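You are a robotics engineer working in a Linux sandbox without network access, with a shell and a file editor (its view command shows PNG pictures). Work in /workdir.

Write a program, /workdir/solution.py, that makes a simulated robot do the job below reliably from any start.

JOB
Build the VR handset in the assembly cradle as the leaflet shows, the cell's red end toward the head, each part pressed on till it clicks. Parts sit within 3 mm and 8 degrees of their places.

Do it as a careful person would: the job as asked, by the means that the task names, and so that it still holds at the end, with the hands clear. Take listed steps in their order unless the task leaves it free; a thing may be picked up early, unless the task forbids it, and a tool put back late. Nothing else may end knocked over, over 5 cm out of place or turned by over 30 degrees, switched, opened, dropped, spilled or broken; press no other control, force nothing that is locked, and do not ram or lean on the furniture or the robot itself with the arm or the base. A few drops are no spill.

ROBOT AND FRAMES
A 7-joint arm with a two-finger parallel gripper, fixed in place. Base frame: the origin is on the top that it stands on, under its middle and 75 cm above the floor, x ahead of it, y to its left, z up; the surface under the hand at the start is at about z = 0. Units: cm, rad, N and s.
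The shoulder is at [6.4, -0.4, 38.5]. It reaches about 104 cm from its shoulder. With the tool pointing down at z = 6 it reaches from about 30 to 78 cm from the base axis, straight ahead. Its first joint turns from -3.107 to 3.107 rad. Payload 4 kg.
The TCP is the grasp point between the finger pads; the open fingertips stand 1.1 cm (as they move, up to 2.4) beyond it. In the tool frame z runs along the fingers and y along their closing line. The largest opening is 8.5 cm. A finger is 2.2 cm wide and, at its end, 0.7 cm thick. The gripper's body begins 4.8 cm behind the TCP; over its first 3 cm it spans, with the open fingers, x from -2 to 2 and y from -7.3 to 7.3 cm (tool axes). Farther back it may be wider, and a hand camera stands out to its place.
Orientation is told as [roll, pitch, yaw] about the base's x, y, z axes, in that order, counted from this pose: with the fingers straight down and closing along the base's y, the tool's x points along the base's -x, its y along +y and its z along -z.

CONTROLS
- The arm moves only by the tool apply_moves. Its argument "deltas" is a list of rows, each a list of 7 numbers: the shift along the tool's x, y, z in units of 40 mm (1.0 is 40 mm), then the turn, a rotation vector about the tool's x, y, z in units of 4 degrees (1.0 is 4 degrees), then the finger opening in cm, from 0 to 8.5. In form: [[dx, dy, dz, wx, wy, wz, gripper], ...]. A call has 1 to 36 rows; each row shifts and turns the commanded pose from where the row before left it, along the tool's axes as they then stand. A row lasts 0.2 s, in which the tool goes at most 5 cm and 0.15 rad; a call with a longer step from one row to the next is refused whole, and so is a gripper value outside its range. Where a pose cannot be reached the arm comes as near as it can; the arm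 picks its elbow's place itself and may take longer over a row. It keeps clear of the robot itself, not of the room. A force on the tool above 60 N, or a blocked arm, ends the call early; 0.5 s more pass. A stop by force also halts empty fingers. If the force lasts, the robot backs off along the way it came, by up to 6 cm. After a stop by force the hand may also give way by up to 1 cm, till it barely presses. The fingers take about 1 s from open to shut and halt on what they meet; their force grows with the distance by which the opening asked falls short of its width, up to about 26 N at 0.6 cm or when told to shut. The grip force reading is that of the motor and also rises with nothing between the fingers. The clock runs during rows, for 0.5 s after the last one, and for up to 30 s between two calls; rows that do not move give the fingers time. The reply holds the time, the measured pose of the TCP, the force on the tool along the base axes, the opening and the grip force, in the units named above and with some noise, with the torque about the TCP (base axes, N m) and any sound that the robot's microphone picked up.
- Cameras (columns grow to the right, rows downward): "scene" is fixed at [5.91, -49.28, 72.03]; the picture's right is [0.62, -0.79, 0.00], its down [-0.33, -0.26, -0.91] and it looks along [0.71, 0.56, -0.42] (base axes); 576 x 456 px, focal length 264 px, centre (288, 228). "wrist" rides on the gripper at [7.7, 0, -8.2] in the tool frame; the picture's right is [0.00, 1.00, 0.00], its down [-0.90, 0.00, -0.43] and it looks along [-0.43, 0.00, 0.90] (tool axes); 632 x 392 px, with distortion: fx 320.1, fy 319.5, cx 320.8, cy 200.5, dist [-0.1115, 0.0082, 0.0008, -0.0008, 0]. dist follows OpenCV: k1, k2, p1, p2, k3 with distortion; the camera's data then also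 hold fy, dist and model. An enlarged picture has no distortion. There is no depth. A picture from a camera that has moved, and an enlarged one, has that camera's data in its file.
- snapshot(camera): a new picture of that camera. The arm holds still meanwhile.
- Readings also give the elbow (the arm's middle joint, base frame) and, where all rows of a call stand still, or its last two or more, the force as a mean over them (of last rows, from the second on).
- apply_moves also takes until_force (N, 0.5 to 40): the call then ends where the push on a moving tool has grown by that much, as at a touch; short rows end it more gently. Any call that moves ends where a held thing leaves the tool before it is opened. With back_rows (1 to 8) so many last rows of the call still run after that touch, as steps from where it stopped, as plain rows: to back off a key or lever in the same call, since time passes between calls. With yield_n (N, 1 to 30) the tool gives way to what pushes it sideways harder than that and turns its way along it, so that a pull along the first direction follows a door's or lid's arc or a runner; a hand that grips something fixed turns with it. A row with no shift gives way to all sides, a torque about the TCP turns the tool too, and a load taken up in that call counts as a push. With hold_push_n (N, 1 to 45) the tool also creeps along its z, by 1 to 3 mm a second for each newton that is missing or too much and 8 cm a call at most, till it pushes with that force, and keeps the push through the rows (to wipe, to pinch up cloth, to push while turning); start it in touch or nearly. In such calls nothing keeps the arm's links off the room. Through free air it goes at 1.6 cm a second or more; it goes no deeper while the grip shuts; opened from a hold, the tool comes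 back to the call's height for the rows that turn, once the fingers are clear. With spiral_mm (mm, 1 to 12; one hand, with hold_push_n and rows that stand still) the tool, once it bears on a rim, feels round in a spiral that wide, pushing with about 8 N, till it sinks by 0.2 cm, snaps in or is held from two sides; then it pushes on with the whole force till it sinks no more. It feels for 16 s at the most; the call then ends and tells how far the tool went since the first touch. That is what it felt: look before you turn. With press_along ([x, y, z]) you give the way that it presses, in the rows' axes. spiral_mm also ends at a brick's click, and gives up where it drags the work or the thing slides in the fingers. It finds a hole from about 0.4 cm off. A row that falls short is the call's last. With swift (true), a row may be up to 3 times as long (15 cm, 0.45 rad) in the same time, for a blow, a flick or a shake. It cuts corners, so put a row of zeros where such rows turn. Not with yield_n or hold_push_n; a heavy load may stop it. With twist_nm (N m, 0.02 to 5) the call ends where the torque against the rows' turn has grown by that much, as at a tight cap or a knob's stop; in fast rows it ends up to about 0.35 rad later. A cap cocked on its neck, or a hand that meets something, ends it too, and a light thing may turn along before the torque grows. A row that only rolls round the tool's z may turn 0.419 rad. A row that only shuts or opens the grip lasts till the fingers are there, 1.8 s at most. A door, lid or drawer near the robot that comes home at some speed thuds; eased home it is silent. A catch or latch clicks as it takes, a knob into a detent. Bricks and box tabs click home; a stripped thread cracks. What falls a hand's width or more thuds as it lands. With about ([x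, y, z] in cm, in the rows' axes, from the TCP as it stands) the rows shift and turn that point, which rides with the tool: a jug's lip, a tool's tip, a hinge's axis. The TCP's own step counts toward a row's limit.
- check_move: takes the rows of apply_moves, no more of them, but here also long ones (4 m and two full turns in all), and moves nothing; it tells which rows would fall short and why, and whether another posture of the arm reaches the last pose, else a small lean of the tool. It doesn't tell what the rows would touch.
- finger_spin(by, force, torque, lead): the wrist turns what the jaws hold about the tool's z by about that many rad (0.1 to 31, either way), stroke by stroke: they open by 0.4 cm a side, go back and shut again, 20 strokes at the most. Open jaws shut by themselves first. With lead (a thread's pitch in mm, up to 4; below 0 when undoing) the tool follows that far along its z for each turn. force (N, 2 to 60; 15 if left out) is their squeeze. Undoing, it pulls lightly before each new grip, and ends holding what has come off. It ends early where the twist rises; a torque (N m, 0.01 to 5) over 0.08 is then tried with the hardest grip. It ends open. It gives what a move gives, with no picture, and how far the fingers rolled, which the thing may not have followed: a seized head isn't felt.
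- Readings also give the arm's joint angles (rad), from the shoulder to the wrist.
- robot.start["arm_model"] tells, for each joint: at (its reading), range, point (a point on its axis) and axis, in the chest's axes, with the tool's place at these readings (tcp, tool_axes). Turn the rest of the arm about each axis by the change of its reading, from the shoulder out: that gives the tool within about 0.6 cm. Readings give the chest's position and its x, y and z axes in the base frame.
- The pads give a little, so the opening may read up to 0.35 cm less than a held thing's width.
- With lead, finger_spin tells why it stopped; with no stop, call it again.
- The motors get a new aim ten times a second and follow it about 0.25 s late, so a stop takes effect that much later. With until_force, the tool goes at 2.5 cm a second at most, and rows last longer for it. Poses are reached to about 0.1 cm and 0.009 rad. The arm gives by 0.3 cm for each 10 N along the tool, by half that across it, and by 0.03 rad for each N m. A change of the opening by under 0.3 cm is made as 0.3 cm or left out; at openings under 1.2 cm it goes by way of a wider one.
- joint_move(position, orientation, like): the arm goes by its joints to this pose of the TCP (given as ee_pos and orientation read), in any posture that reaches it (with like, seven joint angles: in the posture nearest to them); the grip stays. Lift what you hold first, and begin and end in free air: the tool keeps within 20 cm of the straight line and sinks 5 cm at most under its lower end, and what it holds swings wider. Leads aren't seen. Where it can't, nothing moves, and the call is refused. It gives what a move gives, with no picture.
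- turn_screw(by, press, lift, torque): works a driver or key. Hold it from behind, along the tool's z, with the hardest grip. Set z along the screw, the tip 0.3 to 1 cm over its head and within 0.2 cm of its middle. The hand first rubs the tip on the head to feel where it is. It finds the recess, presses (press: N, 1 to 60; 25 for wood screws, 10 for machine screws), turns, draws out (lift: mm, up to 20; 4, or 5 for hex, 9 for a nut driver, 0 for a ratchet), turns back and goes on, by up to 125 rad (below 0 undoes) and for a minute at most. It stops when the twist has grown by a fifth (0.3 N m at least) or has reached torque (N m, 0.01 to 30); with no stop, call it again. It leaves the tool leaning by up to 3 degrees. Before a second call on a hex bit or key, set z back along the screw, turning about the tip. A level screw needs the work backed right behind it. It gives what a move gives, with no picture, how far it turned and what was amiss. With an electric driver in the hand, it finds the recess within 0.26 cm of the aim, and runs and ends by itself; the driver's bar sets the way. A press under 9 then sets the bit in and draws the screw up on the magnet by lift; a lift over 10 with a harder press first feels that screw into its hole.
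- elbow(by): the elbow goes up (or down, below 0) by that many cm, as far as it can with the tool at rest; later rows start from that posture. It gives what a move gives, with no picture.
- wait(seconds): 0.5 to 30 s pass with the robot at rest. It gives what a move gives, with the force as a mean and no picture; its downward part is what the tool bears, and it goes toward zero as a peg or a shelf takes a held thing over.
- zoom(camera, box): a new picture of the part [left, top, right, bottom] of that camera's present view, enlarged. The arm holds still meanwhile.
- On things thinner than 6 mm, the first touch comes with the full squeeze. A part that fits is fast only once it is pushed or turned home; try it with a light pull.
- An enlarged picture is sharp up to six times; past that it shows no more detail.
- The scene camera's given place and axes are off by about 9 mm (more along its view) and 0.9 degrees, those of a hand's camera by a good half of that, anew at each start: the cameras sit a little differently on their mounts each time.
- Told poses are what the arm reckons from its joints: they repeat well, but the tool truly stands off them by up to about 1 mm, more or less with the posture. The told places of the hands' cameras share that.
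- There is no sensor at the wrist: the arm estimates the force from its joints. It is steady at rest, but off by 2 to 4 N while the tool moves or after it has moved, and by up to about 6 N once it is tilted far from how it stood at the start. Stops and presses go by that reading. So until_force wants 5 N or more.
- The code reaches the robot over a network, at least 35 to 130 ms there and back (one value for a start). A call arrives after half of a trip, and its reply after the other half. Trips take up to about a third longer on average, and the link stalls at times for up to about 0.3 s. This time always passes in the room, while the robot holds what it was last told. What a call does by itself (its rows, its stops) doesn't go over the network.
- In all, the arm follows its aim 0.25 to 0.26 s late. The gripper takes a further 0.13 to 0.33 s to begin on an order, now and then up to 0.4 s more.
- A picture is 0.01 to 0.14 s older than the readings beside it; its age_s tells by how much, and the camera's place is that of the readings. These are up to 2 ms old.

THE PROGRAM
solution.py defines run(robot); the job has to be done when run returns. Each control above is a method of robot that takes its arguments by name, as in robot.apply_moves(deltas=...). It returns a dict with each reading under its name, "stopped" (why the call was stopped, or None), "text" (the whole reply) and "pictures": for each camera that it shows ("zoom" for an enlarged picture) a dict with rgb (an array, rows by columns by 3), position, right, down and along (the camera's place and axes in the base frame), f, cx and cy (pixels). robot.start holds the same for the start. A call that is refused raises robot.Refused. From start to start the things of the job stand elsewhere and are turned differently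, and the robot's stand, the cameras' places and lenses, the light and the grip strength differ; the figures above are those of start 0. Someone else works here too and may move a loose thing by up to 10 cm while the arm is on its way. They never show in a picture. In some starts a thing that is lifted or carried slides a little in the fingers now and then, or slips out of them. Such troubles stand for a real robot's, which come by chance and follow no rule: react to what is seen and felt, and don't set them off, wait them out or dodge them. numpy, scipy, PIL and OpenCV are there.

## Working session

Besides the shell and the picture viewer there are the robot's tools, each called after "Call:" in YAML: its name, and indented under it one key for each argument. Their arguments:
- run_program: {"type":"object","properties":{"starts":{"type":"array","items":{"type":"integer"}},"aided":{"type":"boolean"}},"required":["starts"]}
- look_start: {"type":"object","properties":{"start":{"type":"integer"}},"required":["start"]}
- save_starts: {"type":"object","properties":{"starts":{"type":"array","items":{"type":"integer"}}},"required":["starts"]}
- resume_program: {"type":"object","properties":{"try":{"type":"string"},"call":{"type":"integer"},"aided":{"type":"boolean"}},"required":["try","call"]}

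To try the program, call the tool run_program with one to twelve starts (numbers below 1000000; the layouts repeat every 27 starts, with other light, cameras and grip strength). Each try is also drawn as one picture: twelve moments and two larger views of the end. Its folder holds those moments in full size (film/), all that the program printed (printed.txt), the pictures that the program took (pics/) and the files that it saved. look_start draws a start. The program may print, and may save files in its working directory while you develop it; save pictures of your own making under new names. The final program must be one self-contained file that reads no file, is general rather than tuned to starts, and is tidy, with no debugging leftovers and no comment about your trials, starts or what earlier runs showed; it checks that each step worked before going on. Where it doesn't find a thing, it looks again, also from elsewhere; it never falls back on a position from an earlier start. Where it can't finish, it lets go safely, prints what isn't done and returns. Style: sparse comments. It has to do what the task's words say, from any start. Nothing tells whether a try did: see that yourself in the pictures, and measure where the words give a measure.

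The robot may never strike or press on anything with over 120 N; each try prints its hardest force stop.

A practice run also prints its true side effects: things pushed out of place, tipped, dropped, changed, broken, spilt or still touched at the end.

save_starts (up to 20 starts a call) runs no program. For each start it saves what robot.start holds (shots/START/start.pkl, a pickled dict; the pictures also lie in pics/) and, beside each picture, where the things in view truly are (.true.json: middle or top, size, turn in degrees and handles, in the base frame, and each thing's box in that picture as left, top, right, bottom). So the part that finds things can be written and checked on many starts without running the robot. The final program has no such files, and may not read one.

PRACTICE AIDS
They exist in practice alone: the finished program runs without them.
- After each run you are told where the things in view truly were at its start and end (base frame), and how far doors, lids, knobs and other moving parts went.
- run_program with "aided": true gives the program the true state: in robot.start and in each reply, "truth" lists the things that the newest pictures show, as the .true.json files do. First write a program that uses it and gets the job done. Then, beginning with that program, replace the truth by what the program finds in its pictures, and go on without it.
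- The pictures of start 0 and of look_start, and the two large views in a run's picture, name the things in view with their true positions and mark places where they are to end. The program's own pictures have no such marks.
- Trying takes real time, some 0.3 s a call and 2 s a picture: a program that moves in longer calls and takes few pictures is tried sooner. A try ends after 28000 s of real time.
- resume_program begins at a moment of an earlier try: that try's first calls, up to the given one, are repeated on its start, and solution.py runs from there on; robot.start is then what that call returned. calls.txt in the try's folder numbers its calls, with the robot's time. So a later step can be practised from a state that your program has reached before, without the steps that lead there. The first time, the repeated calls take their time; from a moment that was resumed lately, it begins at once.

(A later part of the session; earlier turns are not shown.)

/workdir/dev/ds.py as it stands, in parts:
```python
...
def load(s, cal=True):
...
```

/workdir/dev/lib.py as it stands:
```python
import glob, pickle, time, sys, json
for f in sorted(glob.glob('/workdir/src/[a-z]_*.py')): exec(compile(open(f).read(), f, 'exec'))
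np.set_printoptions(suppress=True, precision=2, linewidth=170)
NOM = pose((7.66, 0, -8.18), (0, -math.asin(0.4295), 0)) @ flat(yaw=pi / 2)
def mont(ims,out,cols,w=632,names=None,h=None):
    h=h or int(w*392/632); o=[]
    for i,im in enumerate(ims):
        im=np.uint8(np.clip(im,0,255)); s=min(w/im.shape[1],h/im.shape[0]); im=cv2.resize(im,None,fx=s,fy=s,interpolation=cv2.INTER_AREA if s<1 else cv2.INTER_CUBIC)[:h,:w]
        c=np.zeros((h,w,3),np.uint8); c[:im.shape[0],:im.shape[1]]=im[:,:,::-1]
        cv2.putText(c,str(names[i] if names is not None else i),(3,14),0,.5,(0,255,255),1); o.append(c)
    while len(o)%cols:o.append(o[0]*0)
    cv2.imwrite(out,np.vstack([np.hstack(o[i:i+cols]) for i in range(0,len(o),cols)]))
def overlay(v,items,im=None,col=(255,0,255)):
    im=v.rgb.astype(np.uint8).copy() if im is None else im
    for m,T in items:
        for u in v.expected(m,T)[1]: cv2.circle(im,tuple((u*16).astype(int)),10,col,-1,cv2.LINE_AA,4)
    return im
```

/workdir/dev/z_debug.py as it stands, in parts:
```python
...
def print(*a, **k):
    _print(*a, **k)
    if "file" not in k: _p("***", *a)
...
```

View /workdir/view/a.png

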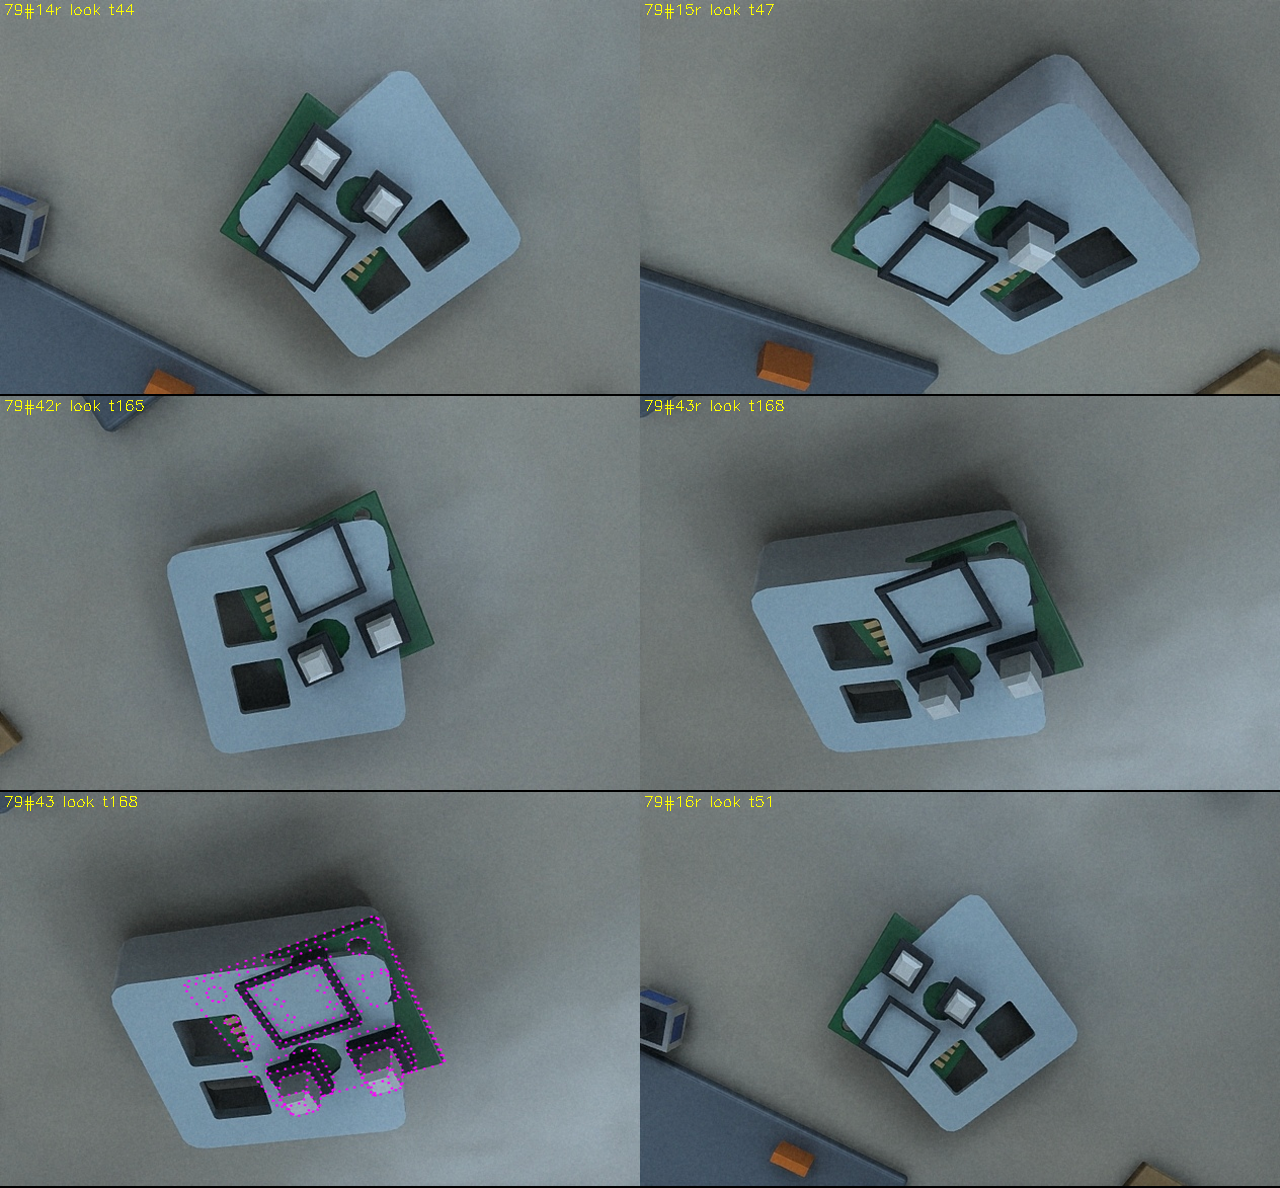

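```bash
cd /workdir && python3 - <<'E'
import json,glob
for s in range(27):
    for f in glob.glob(f'shots/{s}/**/*scene*.true.json',recursive=True)[:1]:
        d=json.load(open(f))
        d=d if isinstance(d,list) else d.get('things',d)
        for t in d:
            if 'board' in t['name']: print(s,{k:v for k,v in t.items() if k not in('box','name')})
E
grep -v "look at\|sight\|press z" runs/026_start68/trace.txt | head -90 | cut -c1-190
```

```text
0 {'centre': [31.7, 34.1, 0.7], 'size': [4.3, 4.3, 1.3], 'yaw': -29.0, 'tilt': 0, 'foot_top_z': [0.0, 1.3]}
1 {'centre': [50.2, 5.6, 0.7], 'size': [4.3, 4.3, 1.3], 'yaw': 43.0, 'tilt': 0, 'foot_top_z': [0.0, 1.3]}
2 {'centre': [39.6, 17.1, 1.0], 'size': [4.3, 4.3, 1.3], 'yaw': -56.0, 'tilt': 7, 'foot_top_z': [0.0, 2.0]}
3 {'centre': [40.1, 11.8, 0.7], 'size': [4.3, 4.3, 1.3], 'yaw': -89.0, 'tilt': 0, 'foot_top_z': [0.0, 1.3]}
4 {'centre': [19.9, 30.8, 1.6], 'size': [4.3, 4.3, 1.3], 'yaw': 149.0, 'tilt': 27, 'foot_top_z': [0.0, 3.1]}
5 {'centre': [53.5, 12.2, 1.0], 'size': [4.3, 4.3, 1.3], 'yaw': 40.0, 'tilt': 7, 'foot_top_z': [0.0, 2.1]}
6 {'centre': [28.2, 26.7, 0.7], 'size': [4.3, 4.3, 1.3], 'yaw': -122.0, 'tilt': 0, 'foot_top_z': [0.0, 1.3]}
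7 {'centre': [23.6, 12.3, 1.6], 'size': [4.3, 4.3, 1.3], 'yaw': 154.0, 'tilt': 0, 'foot_top_z': [0.9, 2.2]}
8 {'centre': [43.1, 22.2, 1.0], 'size': [4.3, 4.3, 1.3], 'yaw': 131.0, 'tilt': 7, 'foot_top_z': [0.0, 2.1]}
9 {'centre': [36.9, 31.2, 0.7], 'size': [4.3, 4.3, 1.3], 'yaw': 83.0, 'tilt': 0, 'foot_top_z': [0.0, 1.3]}
10 {'centre': [54.7, -22.4, 1.0], 'size': [4.3, 4.3, 1.3], 'yaw': 58.0, 'tilt': 9, 'foot_top_z': [0.0, 2.0]}
11 {'centre': [35.1, 6.9, 0.7], 'size': [4.3, 4.3, 1.3], 'yaw': -157.0, 'tilt': 0, 'foot_top_z': [0.0, 1.3]}
12 {'centre': [44.0, 28.4, 1.3], 'size': [4.3, 4.3, 1.3], 'yaw': -172.0, 'tilt': 0, 'foot_top_z': [0.6, 1.9]}
13 {'centre': [27.9, 13.9, 0.7], 'size': [4.3, 4.3, 1.3], 'yaw': -27.0, 'tilt': 0, 'foot_top_z': [0.0, 1.3]}
14 {'centre': [18.8, -21.2, 2.1], 'size': [4.3, 4.3, 1.3], 'yaw': -117.0, 'tilt': 3, 'foot_top_z': [1.3, 3.0]}
15 {'centre': [34.7, 16.1, 1.2], 'size': [4.3, 4.3, 1.3], 'yaw': 145.0, 'tilt': 10, 'foot_top_z': [0.0, 2.3]}
16 {'centre': [33.3, 28.7, 1.1], 'size': [4.3, 4.3, 1.3], 'yaw': 63.0, 'tilt': 11, 'foot_top_z': [0.0, 2.1]}
17 {'centre': [27.4, 22.7, 0.7], 'size': [4.3, 4.3, 1.3], 'yaw': -155.0, 'tilt': 0, 'foot_top_z': [0.0, 1.3]}
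18 {'centre': [41.5, 6.1, 1.0], 'size': [4.3, 4.3, 1.3], 'yaw': 92.0, 'tilt': 11, 'foot_top_z': [0.0, 2.1]}
19 {'centre': [23.4, 13.3, 0.7], 'size': [4.3, 4.3, 1.3], 'yaw': -51.0, 'tilt': 0, 'foot_top_z': [0.0, 1.3]}
20 {'centre': [34.0, 35.6, 0.7], 'size': [4.3, 4.3, 1.3], 'yaw': -114.0, 'tilt': 0, 'foot_top_z': [0.0, 1.3]}
21 {'centre': [53.8, 8.0, 0.7], 'size': [4.3, 4.3, 1.3], 'yaw': 152.0, 'tilt': 0, 'foot_top_z': [0.0, 1.3]}
22 {'centre': [47.7, 19.5, 1.3], 'size': [4.3, 4.3, 1.3], 'yaw': -53.0, 'tilt': 0, 'foot_top_z': [0.6, 1.9]}
23 {'centre': [39.3, 27.6, 1.0], 'size': [4.3, 4.3, 1.3], 'yaw': -2.0, 'tilt': 9, 'foot_top_z': [0.0, 2.0]}
24 {'centre': [55.3, 24.9, 1.8], 'size': [4.3, 4.3, 1.3], 'yaw': 126.0, 'tilt': 24, 'foot_top_z': [0.0, 3.7]}
25 {'centre': [34.0, 17.5, 2.1], 'size': [4.3, 4.3, 1.3], 'yaw': -95.0, 'tilt': 2, 'foot_top_z': [1.4, 2.9]}
26 {'centre': [14.9, 27.5, 0.7], 'size': [4.3, 4.3, 1.3], 'yaw': 84.0, 'tilt': 0, 'foot_top_z': [0.0, 1.3]}
  34 cal [ 45.01 -18.86   0.  ] y-45.1 t0.0 [-0.26 -0.02  0.26 -0.21 -0.21  0.33] 0.9987
  34 map_fixtures #10 leaflet 0.63 [ 65.07 -18.06   0.01] y-51.1 t0.4
  34 map_fixtures #10 binders 0.74 [ 74.24 -48.15  -0.02] y-45.3 t0.1
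  34 map_fixtures #10 stand 0.52 [49.46 14.11  0.01] y-46.8 t0.1
  50 recognise #14 circuit board 0.28 [ 19.22 -21.26  -0.  ] y-122.4 t0.0
  50 recognise #14 circuit board 0.28 [ 19.22 -21.26  -0.  ] y-122.4 t0.0
  50 recognise #14 circuit board 0.37 [ 19.02 -21.22   0.7 ] y-119.1 t0.0
  50 recognise #14 circuit board 0.59 [ 18.88 -21.2    1.41] y-117.0 t0.0
  50 recognise #14 circuit board 0.34 [ 18.72 -21.14   2.09] y-116.3 t0.0
  54 triangulate #15 circuit board 0.77 [ 18.86 -21.21   1.53] y-117.2 t3.7
  57 recognise #16 face plate 0.87 [ 17.56 -18.18   0.  ] y-11.7 t0.0
  57 recognise #16 face plate 0.87 [ 17.56 -18.18   0.  ] y-11.7 t0.0
  57 recognise #16 face plate 0.25 [ 17.57 -18.59   0.7 ] y-16.1 t0.0
  57 recognise #16 face plate 0.20 [ 17.46 -19.31   1.4 ] y-13.8 t0.0
  57 recognise #16 face plate 0.14 [ 17.48 -19.99   2.1 ] y-15.8 t0.0
  57 recognise #16 face plate 0.06 [ 17.62 -21.2    2.8 ] y94.3 t0.0
  57 recognise #16 face plate 0.11 [ 18.97 -18.98   3.5 ] y78.1 t0.0
  57 recognise #16 face plate 0.47 [ 17.45 -17.98   1.81] y79.0 t180.0
  57 recognise #16 face plate 0.38 [ 17.58 -18.25   2.5 ] y170.1 t180.0
  57 recognise #16 face plate 0.39 [ 17.43 -18.54   3.2 ] y168.1 t180.0
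  57 recognise #16 face plate 0.14 [ 17.96 -19.74   3.91] y82.3 t180.0
  57 recognise #16 face plate 0.17 [ 18.25 -19.17   4.61] y-8.1 t180.0
  57 recognise #16 face plate 0.30 [ 18.36 -19.6    5.3 ] y-101.7 t180.0
  63 triangulate #17 face plate 0.86 [ 17.57 -18.2    0.01] y-11.8 t0.2
  67 recognise #18 cell 0.66 [ 35.94 -12.29  -0.02] y155.3 t0.0
  67 recognise #18 cell 0.66 [ 35.94 -12.29  -0.02] y155.3 t0.0
  67 recognise #18 cell 0.63 [ 36.01 -12.12   0.68] y155.7 t0.0
  67 recognise #18 cell 0.39 [ 36.12 -11.89   1.38] y151.9 t0.0
  67 recognise #18 cell 0.46 [ 36.24 -11.83   2.08] y155.3 t0.0
  70 triangulate #19 cell 0.85 [ 36.16 -12.2    0.33] y157.4 t11.3
  70 MOVE lower shell fits=True cost 1.3 open 5.1 blockers [] held [-0.3   0.   -2.89 -0.    0.   -3.14]
  82 pick at [63.48 -0.82  6.45 -2.76 -0.    0.  ] j [-0.74  1.14  0.2   1.07 -0.22  0.95 -2.63]
  82 aim_grasp #20 lower shell 0.88 [ 48.99 -46.36  -0.01] y155.1 t0.0 d [-0.1  -0.03 -0.01  0.01 -0.03 -0.01]
  85 pick feel left 0.10 z2.82 F[1.6, 1.2, -1.0] w5.11 g0.0 
  87 set_grip z2.87 F[1.4, 1.2, -0.8] w3.6 g34.2    
  93 go z6.45 F[-0.4, 0.4, -0.2] w0.0 g27.5   stopped in row 19: the held thing left the tool; the commanded pose is now the measured one 
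  93 *** lower shell: stopped in row 19: the held thing left the tool; the commanded pose is now the measured one
  94 set_grip z6.44 F[0.0, -0.2, -0.1] w0.0 g27.0    
  100 recognise #22 lower shell 0.24 [ 45.95 -24.61  -0.  ] y86.4 t0.0
  100 recognise #22 lower shell 0.24 [ 45.95 -24.61  -0.  ] y86.4 t0.0
  100 recognise #22 lower shell 0.29 [ 45.51 -24.47   0.71] y-94.7 t0.0
  100 recognise #22 lower shell 0.35 [ 45.6  -24.56   1.39] y-95.0 t0.0
  100 recognise #22 lower shell 0.29 [ 45.74 -24.84   2.09] y-95.1 t0.0
  100 recognise #22 lower shell 0.24 [ 45.87 -25.01   2.8 ] y-91.7 t0.0
  100 recognise #22 lower shell 0.43 [ 45.73 -24.11   1.91] y-95.3 t180.0
  100 recognise #22 lower shell 0.29 [ 45.68 -24.47   2.6 ] y-95.9 t180.0
  100 recognise #22 lower shell 0.48 [ 45.75 -24.44   3.31] y-95.1 t180.0
  100 recognise #22 lower shell 0.48 [ 45.74 -25.07   4.  ] y-94.7 t180.0
  100 recognise #22 lower shell 0.21 [ 45.88 -25.25   4.7 ] y-91.5 t180.0
  105 triangulate #23 lower shell 0.94 [ 45.84 -24.47   1.22] y-95.5 t17.6
  105 MOVE lower shell fits=True cost 0.9 open 5.1 blockers [] held [ 0.1  -0.   -3.11  0.31 -0.   -3.13]
  111 pick at [44.8  -0.56  7.84 -1.16  0.03 -0.31] j [-0.59  0.79 -0.01  2.17  0.23 -0.13 -1.35]
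  111 aim_grasp #24 lower shell 0.92 [ 45.85 -24.46   1.22] y-95.5 t17.7 d [-0.01  0.02 -0.01  0.09  0.1  -0.04]
  115 pick feel left 0.06 z4.21 F[1.4, 2.1, 1.2] w5.08 g0.1 
  117 set_grip z4.21 F[0.9, 1.9, 1.3] w3.6 g34.2    
  121 fit at [42.8  -0.45  6.61 -0.34 -0.07 -0.19] j [-0.33  0.81  0.08  2.12  0.53  0.04 -0.93]
  121 in_hand #25 lower shell 0.88 slip [-0.02  0.01  0.   -0.01  0.09 -0.01]
  126 insert feel left 0.29 z3.65 F[0.5, 1.4, 0.7] w3.6 g33.5 
  128 set_grip z3.64 F[0.7, 1.0, 0.3] w4.28 g0.0    
  130 lies_in #26 lower shell 0.91 [ 45.09 -18.9    0.59] y-45.1 t0.1 d [ 0.09  0.02 -0.01  0.02 -0.13  0.  ]
  130 *** lower shell: fitted
  130 MOVE circuit board fits=True cost 0.8 open 4.2 blockers [] held [ 0.67  0.   -3.4  -0.31  0.   -3.13]
  134 pick at [25.52 -1.09  8.36 -0.95  0.16  0.05] j [-1.46  0.74 -0.25  2.42  0.22  0.09 -0.99]
  134 aim_grasp #27 circuit board 0.81 [ 18.84 -21.22   1.52] y-117.2 t3.5 d [ 0.01 -0.01 -0.01 -0.14  0.06  0.  ]
  138 pick feel left 0.05 z4.76 F[0.9, 0.9, 0.3] w4.28 g0.1 
  139 set_grip z4.86 F[0.2, 1.6, 1.6] w2.68 g33.9    
  144 fit at [40.28 -0.42  7.98 -0.36  0.07  0.19] j [-0.79  0.93 -0.5   1.8   0.5   0.74 -0.76]
  144 in_hand #28 circuit board 0.77 slip [ 0.01 -0.01  0.    0.14 -0.13  0.35]
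  144 shell #28 0.94 [ 0.08  0.02 -0.   -0.   -0.01  0.02]
  147 insert feel left 2.21 z6.90 F[-0.1, 0.4, -0.5] w2.68 g33.9 
  149 in_hand #29 circuit board 0.77 slip [-0.01  0.01  0.01 -0.07 -0.72  0.06]
  149 shell #29 0.94 [ 0.05  0.01 -0.   -0.   -0.   -0.03]
  152 insert feel left 2.18 z6.89 F[0.6, 0.5, -2.3] w2.68 g34.5 
  154 in_hand #30 circuit board 0.59 slip [-0.05  0.02  0.07 -0.32 -7.27  0.23]
  154 shell #30 0.93 [ 0.06  0.01 -0.   -0.   -0.   -0.06]
  157 insert feel left 1.96 z6.77 F[0.6, -0.6, -0.5] w2.68 g33.5 
  159 *** circuit board: the circuit board does not enter its seat
  160 set_grip z8.16 F[1.4, 0.5, -2.2] w2.68 g33.9    
  162 let_go at [40.1  -0.83  6.37  0.05 -0.    0.06] j [-1.13  0.9  -0.44  1.95  0.73  0.53 -0.61]
  165 lower feel left 1.25 z4.45 F[1.8, 1.8, 0.2] w2.68 g34.0 
  166 set_grip z4.47 F[1.9, 1.7, 0.7] w3.89 g0.1    
  175 recognise #32 circuit board 0.33 [ 31.61 -28.68   0.  ] y-52.0 t0.0
  175 recognise #32 circuit board 0.33 [ 31.61 -28.68   0.  ] y-52.0 t0.0
  175 recognise #32 circuit board 0.43 [ 31.68 -28.89   0.71] y-48.0 t0.0
  177 triangulate #33 circuit board 0.81 [ 31.83 -28.94   1.5 ] y-46.8 t3.4
  177 MOVE circuit board fits=True cost 0.1 open 4.2 blockers [] held [ 1.1  -0.   -3.02  0.   -0.   -3.14]
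  181 pick at [39.65 -0.85  8.23  0.04  0.04 -0.04] j [-0.92  0.76 -0.05  2.08 -0.03  0.27  0.1 ]
  181 aim_grasp #34 circuit board 0.78 [ 31.86 -28.92   1.5 ] y-46.8 t3.5 d [ 0.01  0.04  0.    0.05 -0.12  0.05]
  185 pick feel left 0.06 z4.55 F[1.1, 1.3, 0.2] w4.19 g0.2 
  187 set_grip z4.59 F[1.5, 1.7, 1.6] w2.68 g34.5    
```

```bash
cd /workdir && grep -v "look at\|sight\|press z\|recognise" runs/026_start68/trace.txt | sed -n 55,130p | cut -c1-190; rm -f view/a.png; python3 dev/dbg.py 3 500 68:14r,15r,28r,33r,35r,38r,39r,40r,41r
```

```text
  190 in_hand #35 circuit board 0.82 slip [-0.    0.    0.01  0.   -0.45 -0.26]
  190 shell #35 0.94 [ 0.05  0.03 -0.   -0.   -0.01 -0.  ]
  194 insert feel left 2.09 z6.60 F[1.3, -0.3, -0.9] w2.68 g33.7 
  195 in_hand #36 circuit board 0.71 slip [-0.    0.    0.02 -0.13 -4.64  0.17]
  195 shell #36 0.89 [ 0.05  0.02  0.   -0.    0.    0.02]
  198 insert feel left 2.14 z6.66 F[1.0, 0.7, -0.9] w2.68 g33.8 
  200 in_hand #37 circuit board 0.73 slip [ 0.   -0.    0.03 -0.08 -2.8  -0.12]
  200 shell #37 0.87 [-0.01  0.02  0.   -0.    0.    0.07]
  204 insert feel left 1.90 z6.44 F[1.0, 0.5, 0.8] w2.68 g33.8 
  205 *** circuit board: the circuit board does not enter its seat
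  206 set_grip z7.88 F[1.8, 1.5, -0.8] w2.68 g34.1    
  208 let_go at [39.7  -0.83  5.98  0.04  0.01 -0.14] j [-0.86  0.81 -0.02  2.17  0.05  0.02  0.01]
  212 lower feel left 0.21 z3.14 F[1.0, 1.2, 0.4] w2.68 g33.7 
  213 set_grip z3.13 F[0.9, 1.1, 0.0] w3.89 g0.0    
  221 MOVE circuit board fits=True cost 0.1 open 4.2 blockers [] held [ 1.1   0.   -3.02 -0.   -0.   -3.14]
  222 pick at [40.22 -0.83  6.55  0.04  0.    0.  ] j [-0.83  0.81  0.01  2.02 -0.04  0.32  0.07]
  222 aim_grasp #40 circuit board 0.88 [ 32.35 -28.81   0.02] y-45.2 t0.1 d [ 0.03 -0.01  0.    0.   -0.04  0.03]
  226 pick feel left 0.09 z2.98 F[1.5, 1.7, 0.4] w4.19 g0.1 
  228 set_grip z3.01 F[1.8, 1.9, 0.9] w2.68 g33.9    
  232 fit at [39.98 -0.42  7.8  -0.37  0.    0.  ] j [-0.38  0.78  0.07  2.03 -0.15  0.34 -0.22]
  232 in_hand #41 circuit board 0.81 slip [-0.01  0.   -0.   -0.04  0.32  0.08]
  232 shell #41 0.89 [-0.06 -0.02  0.   -0.    0.    0.16]
  235 insert feel left 1.71 z6.17 F[0.5, 1.2, -1.0] w2.68 g33.6 
  253 SPIRAL z4.85 F[3.4, -0.9, 6.5] w2.68 g34.0  'time: 253.2\nee_pos: [42.49, -16.21, 4.85]\norientation: [-0.002, 0.004, 2.356]\nwrist_force: [3.4, -0.9, 6.5]\nmean force: [0.63, 0.96, 6.
  257 set_grip z4.77 F[2.1, 0.7, -1.8] w3.4 g0.0 CLICK   
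  259 *** circuit board: fitted
  259 MOVE stick module fits=True cost 0.2 open 3.1 blockers [] held [ 0.    0.   -2.87  0.   -0.   -3.14]
  262 pick at [37.22 -0.59  6.37  1.39 -0.    0.01] j [-0.75  0.82 -0.22  2.1   0.59  0.29  0.83]
  262 aim_grasp #42 stick module 0.84 [ 37.05 -20.76   0.01] y44.7 t0.0 d [-0.09 -0.07  0.01 -0.    0.01 -1.35]
  266 pick feel left 1.75 z4.63 F[0.6, 1.0, 1.6] w3.08 g0.1 CLICK
  267 *** stick module: the fingers met something on the way to the stick module
  272 MOVE stick module fits=True cost 0.2 open 3.1 blockers [] held [-0.    0.   -2.87  0.    0.    0.  ]
  278 pick at [37.36 -0.59  6.56 -1.77 -0.    0.  ] j [-0.36  0.81  0.32  2.12 -0.78  0.33 -1.02]
  278 aim_grasp #45 stick module 0.92 [ 37.11 -20.7    0.01] y44.8 t0.0 d [ 0.07  0.02  0.01  0.   -0.01 -0.01]
  281 pick feel left 1.80 z4.67 F[2.2, 1.3, -0.1] w3.08 g0.1 CLICK
  282 *** stick module: the fingers met something on the way to the stick module
  289 MOVE stick module fits=True cost 0.3 open 3.1 blockers [] held [ 0.    0.   -2.87 -0.    0.   -1.57]
  293 pick at [37.31 -0.59  6.45 -0.2  -0.   -0.  ] j [-0.65  0.8  -0.08  2.11  0.25  0.24 -0.44]
  293 aim_grasp #48 stick module 0.91 [ 37.03 -20.69   0.01] y44.7 t0.0 d [-0.02  0.06  0.01  0.01  0.   -0.13]
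  297 pick feel left 0.05 z2.87 F[0.5, 0.7, 1.3] w3.08 g0.1 CLICK
  298 set_grip z2.85 F[0.7, 0.6, 1.3] w1.6 g33.7 CLICK   
  301 fit at [38.06 -0.4   7.91 -0.39  0.    0.  ] j [-0.48  0.77 -0.11  2.08  0.25  0.3  -0.62]
  301 in_hand #49 stick module 0.87 slip [ 0.    0.   -0.   -0.01  0.03  0.15]
  301 shell #49 0.80 [-0.1   0.08  0.    0.01  0.02 -0.03]
  306 insert feel left 0.38 z4.97 F[0.8, 1.5, 1.8] w1.6 g33.9 
  312 set_grip z4.83 F[0.4, 1.3, 1.2] w2.29 g0.1 CLICK   
  314 *** stick module: fitted
  314 MOVE first key fits=True cost 1.0 open 2.8 blockers [] held [-0.    0.   -3.33 -0.    0.    1.57]
  324 pick at [25.94  0.49  6.96  1.26  0.   -0.  ] j [ 0.35  0.77 -0.18  2.48  2.19  0.16 -0.94]
  324 aim_grasp #50 first key 0.88 [28.99 12.18  0.  ] y10.3 t0.0 d [-0.07 -0.03  0.    0.01  0.01  0.45]
  328 pick feel left 0.04 z3.36 F[0.7, 0.4, 0.2] w2.81 g0.0 CLICK
  329 set_grip z3.35 F[0.8, 0.5, 0.1] w1.28 g34.0 CLICK   
  339 fit at [40.43 -0.4   8.81 -0.39  0.    0.  ] j [-0.17  0.78  0.33  2.02  2.58 -0.44 -3.  ]
  339 in_hand #51 first key 0.93 slip [ 0.03 -0.   -0.   -0.    0.19  0.13]
  339 shell #51 0.81 [ 0.    0.05  0.   -0.    0.01 -0.33]
  343 insert feel left 0.46 z5.92 F[-0.5, 0.5, 2.6] w1.28 g33.7 
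  347 set_grip z5.80 F[-0.5, 1.1, 1.0] w2.0 g0.1 CLICK   
  349 *** first key: fitted
  351 untangle at [33.31 -0.4  20.04 -0.39  0.   -0.34] j [-0.29  0.29  0.14  2.5   1.92 -0.05 -2.3 ]
  357 UNWIND [-0.39  0.3   0.02  2.5   1.77 -0.01 -2.15]
  357 MOVE second key fits=True cost 0.8 open 2.8 blockers [] held [-0.67  0.   -3.37 -0.08  0.08 -1.57]
  361 pick at [24.42 -0.08  6.93 -0.18  0.02  0.1 ] j [ 0.02  0.76  0.16  2.43  2.   -0.14 -2.16]
  361 aim_grasp #52 second key 0.90 [30.4  -1.85  0.  ] y76.0 t0.0 d [-0.01  0.02  0.   -0.01  0.01  0.76]
  364 pick feel left 0.05 z3.42 F[-1.1, 0.7, -0.6] w2.81 g0.1 CLICK
  366 set_grip z3.44 F[-1.1, 0.5, -0.5] w1.28 g33.5 CLICK   
  370 fit at [39.57 -0.45  8.74  1.23 -0.09  0.03] j [-0.09  0.8   0.42  2.01  2.66 -0.46 -1.51]
  370 in_hand #53 second key 0.94 slip [ 0.02 -0.01  0.   -0.07 -0.06  0.38]
  370 shell #53 0.74 [ 0.    0.05 -0.    0.   -0.04 -0.05]
  375 insert feel left 0.49 z6.00 F[1.1, 0.9, 1.3] w1.28 g33.6 
  379 set_grip z5.87 F[1.3, 0.5, 1.0] w2.0 g0.1 CLICK   
  381 *** second key: fitted
  383 untangle at [33.42 -0.45 20.    1.24 -0.   -0.33] j [-0.4   0.29  0.06  2.49  2.47 -0.03 -1.23]
  390 UNWIND [-0.43  0.29  0.02  2.49  2.75 -0.02 -1.51]
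  390 MOVE face plate fits=True cost 0.8 open 7.3 blockers [] held [-0.42  0.   -2.79 -0.31  0.   -3.13]
  395 pick at [22.2  -0.97  6.32  0.77 -0.14  0.15] j [-0.62  0.81  0.27  2.45  2.33 -0.1  -1.71]
  395 aim_grasp #54 face plate 0.00 [ 17.58 -17.95   0.01] y-11.7 t0.2 d [-0.04  0.24  0.    0.    0.    0.05]
```

View /workdir/view/a.png

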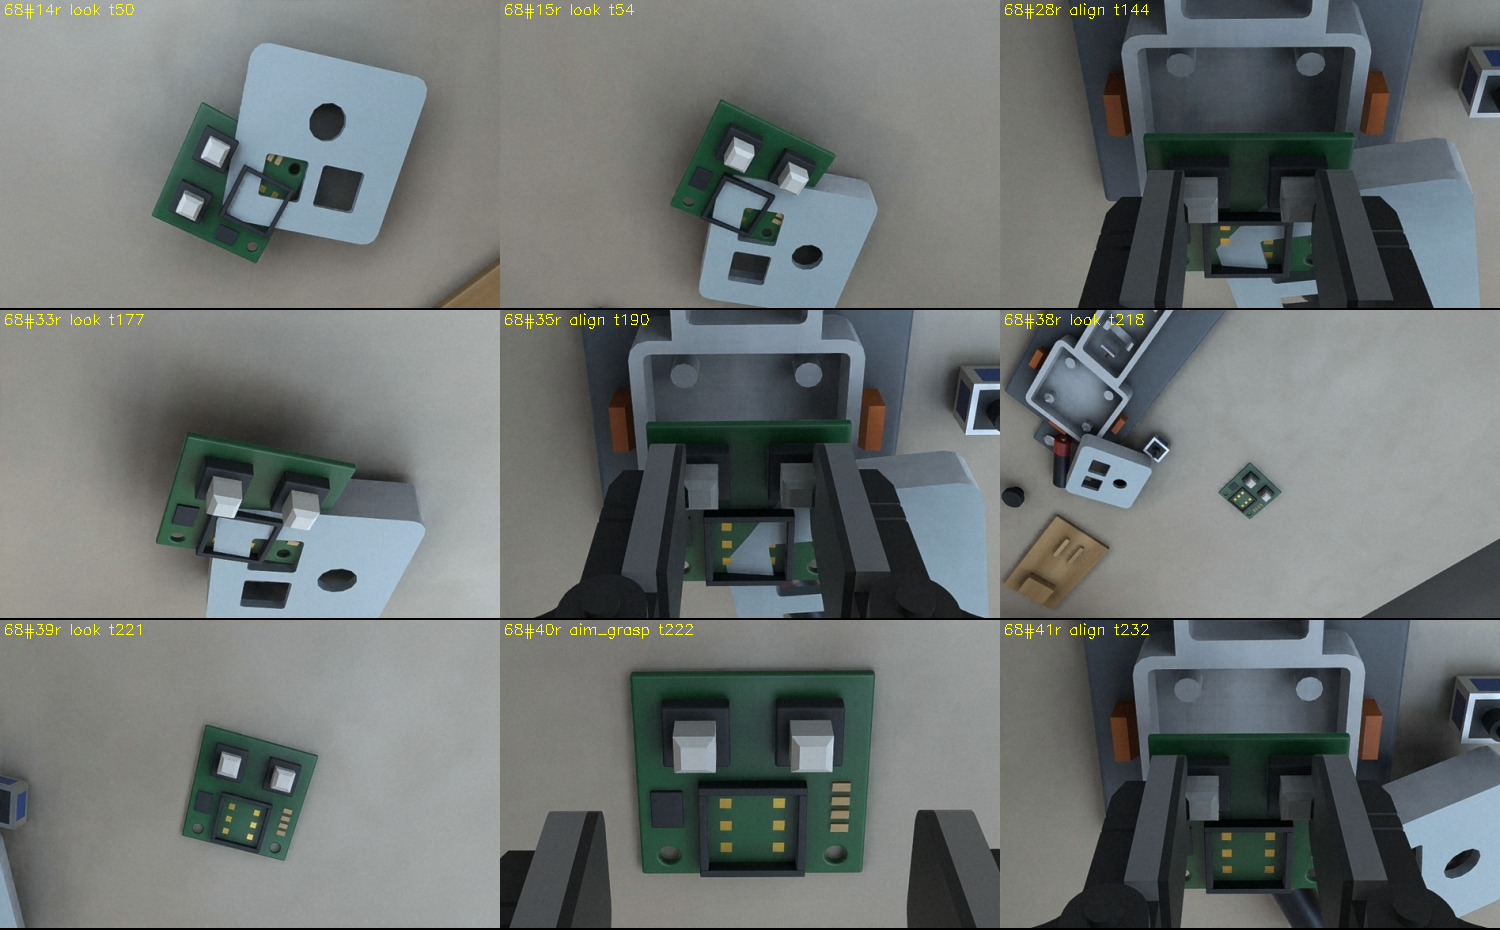

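```bash
cd /workdir && grep -n " 20[0-9]\.\| 21[0-6]\." runs/026_start79/calls.txt | cut -c1-260 | head; ls runs/026_start79/film; tail -32 runs/026_start79/trace.txt | grep -v "sight circuit board \[\]" | cut -c1-200; echo; cat runs/026_start80/printed.txt | uniq -c | cut -c1-200;  grep -n "thumb cap: fitted" runs/026_start80/trace.txt
```

```text
111:111 202.9 s apply_moves
112:112 203.0 s zoom
113:113 212.9 s apply_moves
114:114 215.2 s apply_moves
115:115 215.3 s zoom
00_0s.png
01_21s.png
02_51s.png
03_75s.png
04_93s.png
05_115s.png
06_139s.png
07_165s.png
08_200s.png
09_255s.png
10_309s.png
11_364s.png
  296 look at [41.88  0.37 29.03  0.68 -0.19  0.23] j [0.54 0.55 0.09 1.54 0.13 1.3  0.54]
  296 sight circuit board ['0.21 [33.38 17.2 ]', '0.20 [33.37 17.21]', '0.19 [33.38 17.24]']
  298 look at [29.12  0.5  10.07  0.54  0.    0.  ] j [ 0.49  0.64 -0.02  2.37  0.07  0.13  0.48]
  298 recognise #73 circuit board 0.08 [33.86 17.09 -0.  ] y-93.2 t0.0
  298 recognise #73 circuit board 0.08 [33.86 17.09 -0.  ] y-93.2 t0.0
  298 recognise #73 circuit board 0.20 [34.   17.32  0.7 ] y-96.1 t0.0
  298 recognise #73 circuit board 0.36 [34.03 17.5   1.41] y-95.3 t0.0
  298 recognise #73 circuit board 0.15 [34.05 17.66  2.09] y-94.6 t0.0
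  301 look at [35.11  0.59 11.83  0.46 -0.27  0.53] j [0.83 0.93 0.16 1.62 0.07 1.16 0.3 ]
  301 triangulate #74 circuit board 0.43 [34.06 17.5   1.48] y-95.0 t2.0
  309 look at [42.77  1.65 24.9   1.49 -0.6   0.05] j [ 1.82  0.67 -0.32  1.7   0.74  1.27  0.63]
  313 look at [54.87  0.89 45.83  2.25 -0.23 -0.19] j [ 0.83  0.47 -0.35  1.15  0.43  1.42  1.97]
  316 look at [17.66  1.02 29.1   1.08 -0.26  0.14] j [ 0.99  0.03 -0.38  2.31  0.24  1.04  0.58]
  316 sight circuit board ['0.11 [35.28 17.25]']
  321 look at [56.58  0.29 28.99  1.28 -0.29  0.09] j [ 0.42  0.8  -0.03  1.08  0.3   1.41  1.06]
  324 look at [67.66  0.52 24.81  2.1  -0.52 -0.3 ] j [ 0.73  0.9  -0.06  1.15  0.74  1.05  1.48]
  333 look at [39.39  2.13 24.89  0.49 -0.28  0.53] j [ 2.02  0.84 -0.48  1.38  0.44  1.62  0.03]
  336 look at [45.27  1.92 29.08  1.22 -0.28  0.11] j [ 1.71  0.65 -0.65  1.52  0.62  1.35  0.63]
  348 look at [60.29  0.25 37.72 -2.35  0.43 -0.41] j [ 0.22  0.52  0.36  1.45 -0.83  1.07 -1.65]
  351 look at [66.   -0.13 24.8  -1.96  0.56 -0.22] j [-0.26  0.93  0.32  1.11 -0.92  1.25 -1.28]
  364 look at [40.49  2.14 38.33 -0.04  0.03  0.59] j [ 1.88  0.76 -0.54  1.07  0.21  1.97 -0.28]
  364 *** Stopped, as the circuit board is nowhere to be seen. Not fitted: circuit board, stick module, first key, second key, face plate, thumb cap, cell, battery cover.

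      1 lower shell: fitted
      1 circuit board: fitted
      1 stick module: fitted
      1 first key: fitted
      1 second key: the second key is not where it was
      1 second key: fitted
      1 face plate: fitted
      1 thumb cap: fitted
      1 cell: the cell is not in its seat
      1 cell: fitted
      1 battery cover: the arm fell short of a pose
      1 battery cover: the shell has shifted in the cradle
     18 lower shell: the lower shell is not where it was
      1 Stopped, as the lower shell would not go in. Not fitted: lower shell, battery cover.
      1 cpu 656
165:  277 *** thumb cap: fitted
```

```bash
cd /workdir && awk '/thumb cap: fitted/{f=1} f' runs/026_start80/trace.txt | grep -v "recognise\|press z" | head -100 | cut -c1-190
```

```text
  277 *** thumb cap: fitted
  280 look at [39.15  0.05 30.71 -0.58 -0.    0.  ] j [ 0.41  0.32  0.47  1.84 -0.16  1.02 -0.4 ]
  280 sight cell ['0.92 [43.58  2.69]', '0.92 [43.58  2.69]']
  282 look at [34.7   0.13  9.96 -0.66 -0.    0.  ] j [ 0.28  0.68  0.21  2.2  -0.45  0.3  -0.21]
  282 MOVE cell fits=True cost 0.2 open 2.9 blockers [] held [ 0.    0.   -2.7  -0.   -0.   -3.14]
  285 pick at [37.63  0.07  6.26 -1.64 -0.    0.01] j [ 0.34  0.83  0.38  2.11 -0.86  0.37 -0.81]
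  285 aim_grasp #40 cell 0.88 [43.65  2.66 -0.01] y-89.5 t0.0 d [-0.03  0.05  0.01  0.    0.    0.04]
  288 pick feel left 0.04 z2.69 F[1.3, 0.6, -0.3] w3.04 g0.0 CLICK
  290 set_grip z2.67 F[1.2, 0.7, -0.4] w1.35 g34.1 CLICK   
  295 fit at [50.46  0.38  7.11 -0.38  0.01  0.  ] j [ 0.49  0.91  0.19  1.66 -0.28  0.6  -0.14]
  295 in_hand #41 cell 0.77 slip [ 0.06 -0.02 -0.12  0.03  0.91 -0.28]
  295 shell #41 0.66 [-0.08 -0.09  0.   -0.   -0.01 -0.24]
  299 insert feel left 0.04 z4.80 F[2.6, -0.2, 0.7] w1.35 g34.0 
  300 set_grip z4.79 F[1.5, -0.1, 0.6] w2.03 g0.0    
  301 lies_in #42 cell 0.72 [52.59 18.52  1.86] y-0.5 t1.1 d [-0.27  0.04  0.41  0.01  1.09 -0.35]
  301 *** cell: the cell is not in its seat
  303 look at [51.11  0.37 30.71 -0.37 -0.    0.  ] j [ 0.56  0.56  0.3   1.43 -0.17  1.18 -0.23]
  303 sight cell ['0.23 [49.61 20.2 ]', '0.21 [52.23 18.51]', '0.21 [52.24 18.51]']
  305 look at [47.61  0.32 30.69  0.2   0.   -0.  ] j [ 0.44  0.48  0.17  1.56 -0.09  1.11  0.28]
  305 sight cell ['0.21 [52.47 18.51]', '0.21 [52.47 18.51]', '0.21 [52.47 18.54]']
  308 look at [55.54  0.65 30.62  0.92 -0.    0.  ] j [ 0.61  0.67 -0.09  1.24  0.06  1.25  0.88]
  308 sight cell ['0.57 [52.89 17.8 ]', '0.23 [52.91 17.48]', '0.23 [52.91 17.48]']
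  311 look at [47.35  0.31 10.02  0.73  0.    0.  ] j [ 0.34  0.81  0.04  1.76 -0.06  0.57  0.79]
  317 look at [44.14  0.26  8.48  0.79  0.42 -0.42] j [-0.3   0.9  -0.26  2.2   1.13 -0.39  0.07]
  317 triangulate #47 cell 0.72 [52.74 18.43  2.  ] y-0.2 t2.8
  317 lies_in #48 cell 0.80 [52.88 18.46  1.86] y-0.8 t0.2 d [-0.07 -0.12  0.41  0.14 -0.16 -0.86]
  322 press_from_above at [50.44  0.38  7.47 -0.38  0.   -0.  ] j [ 0.09  0.97 -0.47  1.64  0.63  0.68 -0.88]
  324 set_grip z7.45 F[0.9, -0.5, -0.9] w0.0 g27.6    
  326 press_from_above feel left 0.81 z5.74 F[1.5, 0.7, 3.6] w0.0 g27.3 
  334 set_grip z7.48 F[1.2, -1.3, 0.3] w2.99 g0.1 CLICK   
  334 *** cell: fitted
  334 MOVE battery cover fits=True cost 3.8 open 5.1 blockers [] held [ 0.57  0.   -3.3  -0.31  0.   -3.13]
  339 pick at [74.25 -0.03  6.68 -2.09  0.17 -0.09] j [-0.13  1.4  -0.15  0.47 -0.04  1.2  -1.99]
  339 aim_grasp #49 battery cover 0.83 [81.26 -0.39  0.01] y-121.1 t0.1 d [ 0.05  0.03  0.01  0.01 -0.04 -0.1 ]
  342 pick feel left 0.10 z3.19 F[2.9, -0.5, 0.0] w5.07 g0.2 CLICK
  344 set_grip z3.20 F[1.9, -1.4, -0.3] w3.59 g34.1 CLICK   
  350 fit at [51.71  0.37  8.12 -0.37  0.07  0.19] j [ 0.06  1.09 -0.52  1.34  0.45  1.03 -0.65]
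  350 in_hand #50 battery cover 0.81 slip [ 0.02 -0.02 -0.08  0.07  0.03  0.03]
  350 shell #50 0.72 [-0.14 -0.07  0.   -0.    0.04 -0.33]
  354 insert feel left 1.14 z5.83 F[1.0, -1.9, 0.1] w3.59 g33.4 
  371 SPIRAL z5.11 F[6.0, 10.9, 7.0] w3.59 g33.6  'time: 370.9\nee_pos: [54.28, 18.3, 5.11]\norientation: [-0.016, -0.208, -3.135]\nwrist_force: [6.0, 10.9, 7.0]\nmean force: [1.05, 0.2, 7.8
  376 set_grip z4.96 F[1.5, 0.8, 1.2] w4.32 g0.1 CLICK   
  378 *** battery cover: the arm fell short of a pose
  380 look at [43.29  0.44 29.67 -0.44 -0.13 -0.27] j [ 0.16  0.3  -0.48  1.98  0.5   0.7  -0.96]
  380 sight battery cover ['0.94 [51.93 18.46]', '0.65 [45.75 15.88]', '0.65 [45.75 15.88]']
  382 look at [46.37  0.41 11.38 -0.41  0.01  0.  ] j [ 0.12  0.83 -0.44  1.78  0.53  0.65 -0.86]
  386 look at [52.44  0.37 11.46 -0.36  0.21  0.56] j [ 0.19  1.31 -0.31  0.7   0.1   1.72 -0.37]
  386 triangulate #53 battery cover 0.76 [53.06 18.58  3.73] y0.1 t178.9
  386 MOVE battery cover fits=False cost 17.0 open 5.1 blockers [] held [ 0.12  0.   -1.42  0.    2.62 -0.  ]
  399 pick at [48.24  0.39  8.62 -0.39 -0.19 -0.46] j [ 0.93  0.89  0.52  2.2   0.32 -0.31 -0.98]
  399 aim_grasp #54 battery cover 0.95 [53.12 18.54  3.75] y0.0 t179.3 d [ 0.07  0.05 -0.02 -0.07  0.38  0.03]
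  402 pick feel left 0.03 z5.04 F[1.5, 2.2, 0.4] w5.12 g0.0 CLICK
  405 set_grip z5.04 F[1.7, 2.6, 0.8] w3.59 g34.0 CLICK   
  415 park at [45.85  0.01  7.98 -1.59  1.05 -0.  ] j [-0.59  1.25 -0.11  1.46 -0.8   1.24 -0.45]
  415 in_hand #55 battery cover 0.45 slip [-0.03 -0.04 -0.28 -0.01 17.73  0.31]
  418 lower feel left 0.66 z5.76 F[4.7, 1.4, 1.1] w3.59 g33.6 CLICK
  419 set_grip z5.75 F[4.7, 1.5, 0.6] w4.81 g0.0 CLICK thud  
  421 park #56 battery cover 0.41 [52.14  1.56  4.6 ] y38.4 t90.0 d [ 0.    0.08 -0.25  0.18 -0.    0.  ]
  424 look at [46.28  0.03 30.74 -1.61 -0.    0.  ] j [ 0.26  0.46  0.33  1.61 -0.16  1.1  -1.46]
  424 sight battery cover ['0.48 [52.16  7.27]', '0.36 [52.15  7.45]', '0.36 [52.15  7.45]']
  427 look at [45.66  0.22 11.48 -1.27  0.    0.01] j [ 0.3   0.76  0.12  1.82 -0.15  0.58 -1.13]
  430 look at [48.    0.08 12.95 -1.13  0.54  0.25] j [-0.28  1.02 -0.15  1.35 -0.34  1.2  -0.68]
  430 triangulate #59 battery cover 0.84 [52.16  6.91  1.57] y-89.4 t2.8
  430 MOVE battery cover fits=True cost 0.2 open 5.1 blockers [] held [ 0.    0.   -2.94 -0.    0.   -3.14]
  434 pick at [46.58  0.14  8.03 -1.7   0.05 -0.01] j [ 0.23  0.84  0.18  1.81 -0.38  0.53 -1.34]
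  434 aim_grasp #60 battery cover 0.85 [52.15  6.88  1.56] y-89.5 t2.5 d [ 0.04 -0.01 -0.01  0.09 -0.24 -0.07]
  437 pick feel left 0.02 z4.51 F[1.6, 1.0, 1.8] w5.12 g0.1 CLICK
  439 set_grip z4.50 F[1.5, 1.0, 2.0] w3.59 g34.0 CLICK   
  444 fit at [50.7   0.37  7.83 -0.38 -0.    0.  ] j [ 0.29  0.91 -0.13  1.63  0.17  0.62 -0.52]
  444 in_hand #61 battery cover 0.78 slip [-0.03 -0.01 -0.    0.06 -0.53 -0.32]
  444 shell #61 0.20 [ 0.14 -0.04  0.    0.    0.01 -0.01]
  444 *** battery cover: the shell has shifted in the cradle
  445 set_grip z7.80 F[1.4, -0.7, 0.7] w3.59 g33.8    
  447 let_go at [46.29  0.05  5.95 -0.06 -0.   -0.01] j [-0.03  0.89 -0.13  1.81  0.24  0.45 -0.27]
  449 lower feel left 1.43 z4.28 F[0.8, -0.4, 1.2] w3.59 g34.0 
  450 set_grip z4.27 F[1.5, -0.3, 0.8] w4.81 g0.0    
  454 look at [48.82  0.4  30.7   0.13  0.   -0.  ] j [ 0.16  0.54 -0.37  1.5   0.2   1.14 -0.04]
  454 sight lower shell ['0.43 [49.19  2.18]', '0.39 [48.92  2.18]', '0.23 [51.61 21.09]']
  465 look at [41.97  0.05 19.09 -0.04  0.    0.  ] j [-0.1   0.57 -0.21  1.89  0.17  0.7  -0.2 ]
  480 look at [52.16 -0.05 17.8  -0.48  0.28  0.53] j [-0.21  1.19 -0.13  0.76 -0.1   1.76 -0.39]
  480 triangulate #64 lower shell 0.50 [49.29  2.65  4.69] y-0.3 t178.1
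  480 MOVE lower shell fits=False cost 16.4 open 7.3 blockers [] held [-1.02  0.05  3.18  0.01 -2.67  0.03]
  494 pick at [42.96  0.06  6.03 -0.07  0.03  0.5 ] j [-0.04  1.12 -0.16  1.33  0.12  1.2  -0.14]
  494 aim_grasp #65 lower shell 0.12 [49.22  2.36  4.69] y-1.0 t178.1 d [-0.07  0.29 -0.   -0.04 -0.05  0.73]
  494 *** lower shell: the lower shell is not where it was
  496 look at [44.37  0.06 30.72 -0.06 -0.    0.  ] j [-0.1   0.43 -0.23  1.66  0.11  1.07 -0.16]
  496 sight lower shell ['0.48 [49.21  2.73]', '0.47 [48.7   2.66]', '0.25 [51.75 16.16]']
  506 look at [42.04  0.07 19.19 -0.07 -0.    0.  ] j [-0.07  0.56 -0.19  1.89  0.16  0.7  -0.21]
  520 look at [52.13 -0.04 17.76 -0.48  0.28  0.53] j [-0.2   1.18 -0.12  0.76 -0.11  1.76 -0.39]
  520 triangulate #68 lower shell 0.51 [49.26  2.65  4.68] y-0.1 t177.8
  520 MOVE lower shell fits=False cost 16.5 open 7.3 blockers [] held [-1.03  0.06  3.17  0.01 -2.67  0.04]
  533 pick at [42.86  0.07  5.98 -0.06  0.03  0.5 ] j [-0.04  1.12 -0.17  1.34  0.13  1.2  -0.15]
  533 aim_grasp #69 lower shell 0.11 [49.25  2.39  4.68] y-0.9 t177.8 d [-0.01  0.26 -0.01 -0.03  0.05  0.72]
  533 *** lower shell: the lower shell is not where it was
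  536 look at [44.23  0.06 30.68 -0.06  0.   -0.  ] j [-0.1   0.42 -0.22  1.67  0.1   1.06 -0.15]
  536 sight lower shell ['0.48 [49.26  2.74]', '0.48 [49.26  2.74]', '0.48 [49.26  2.75]']
  545 look at [42.08  0.06 22.06 -0.06  0.    0.  ] j [-0.08  0.51 -0.2   1.86  0.13  0.78 -0.19]
  559 look at [52.15 -0.05 17.82 -0.48  0.28  0.54] j [-0.2   1.18 -0.11  0.76 -0.12  1.76 -0.38]
  559 triangulate #72 lower shell 0.50 [49.27  2.65  4.69] y-0.2 t177.8
  559 MOVE lower shell fits=False cost 16.5 open 7.3 blockers [] held [-1.02  0.06  3.18  0.01 -2.67  0.04]
```

```bash
cd /workdir && awk '/cell: fitted/{f=1} f' runs/026_start80/trace.txt | sed -n 8,40p | cut -c1-420; rm -f view/a.png; python3 dev/dbg.py 2 640 80:42,50,52r,53,54r,48
```

```text
  350 in_hand #50 battery cover 0.81 slip [ 0.02 -0.02 -0.08  0.07  0.03  0.03]
  350 shell #50 0.72 [-0.14 -0.07  0.   -0.    0.04 -0.33]
  354 insert feel left 1.14 z5.83 F[1.0, -1.9, 0.1] w3.59 g33.4 
  371 SPIRAL z5.11 F[6.0, 10.9, 7.0] w3.59 g33.6  'time: 370.9\nee_pos: [54.28, 18.3, 5.11]\norientation: [-0.016, -0.208, -3.135]\nwrist_force: [6.0, 10.9, 7.0]\nmean force: [1.05, 0.2, 7.83]\ntorque: [0.11, 0.12, -0.14]\ngripper_width: 3.59\ngripper_force: 33.6\njoint angles: [0.066, 1.131, -0.482, 1.344, 0.431, 0.9'
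  372 press z5.06 F[3.9, 9.8, 16.1] w3.59 g33.8    
  373 press z5.06 F[3.3, 9.4, 18.3] w3.59 g33.7    
  374 press z4.94 F[2.3, 9.6, 19.2] w3.59 g33.0 CLICK snap  
  375 press z4.96 F[4.6, 10.7, 7.1] w3.59 g33.6 CLICK   
  376 set_grip z4.96 F[1.5, 0.8, 1.2] w4.32 g0.1 CLICK   
  378 *** battery cover: the arm fell short of a pose
  380 look at [43.29  0.44 29.67 -0.44 -0.13 -0.27] j [ 0.16  0.3  -0.48  1.98  0.5   0.7  -0.96]
  380 sight battery cover ['0.94 [51.93 18.46]', '0.65 [45.75 15.88]', '0.65 [45.75 15.88]']
  382 look at [46.37  0.41 11.38 -0.41  0.01  0.  ] j [ 0.12  0.83 -0.44  1.78  0.53  0.65 -0.86]
  382 recognise #52 battery cover 0.40 [58.51 18.36  0.  ] y-179.9 t0.0
  382 recognise #52 battery cover 0.40 [58.51 18.36  0.  ] y-179.9 t0.0
  382 recognise #52 battery cover 0.16 [53.15 18.75  0.7 ] y-5.5 t0.0
  382 recognise #52 battery cover 0.15 [53.18 18.75  1.4 ] y-6.7 t0.0
  382 recognise #52 battery cover 0.20 [53.19 18.56  2.08] y0.0 t0.0
  382 recognise #52 battery cover 0.12 [53.21 18.45  2.79] y0.1 t0.0
  382 recognise #52 battery cover 0.09 [53.22 17.47  3.5 ] y13.9 t0.0
  382 recognise #52 battery cover 0.16 [53.25 18.26  4.2 ] y0.2 t0.0
  382 recognise #52 battery cover 0.13 [50.61 19.42  4.9 ] y-143.5 t0.0
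  382 recognise #52 battery cover 0.15 [48.15 17.45  5.6 ] y-154.9 t0.0
  382 recognise #52 battery cover 0.94 [51.61 18.88  1.53] y-179.9 t180.0
  382 recognise #52 battery cover 0.92 [53.23 18.4   2.23] y0.1 t180.0
  382 recognise #52 battery cover 0.48 [53.14 18.47  2.93] y0.0 t180.0
  382 recognise #52 battery cover 0.74 [53.05 18.57  3.65] y0.1 t180.0
  382 recognise #52 battery cover 0.19 [53.25 18.3   4.33] y-4.6 t180.0
  382 recognise #52 battery cover 0.46 [52.87 18.4   5.03] y0.2 t180.0
  382 recognise #52 battery cover 0.53 [52.78 18.3   5.72] y0.1 t180.0
  382 recognise #52 battery cover 0.48 [53.21 18.21  6.43] y-179.9 t180.0
  382 recognise #52 battery cover 0.19 [49.24 17.99  7.13] y25.1 t180.0
  386 look at [52.44  0.37 11.46 -0.36  0.21  0.56] j [ 0.19  1.31 -0.31  0.7   0.1   1.72 -0.37]
```

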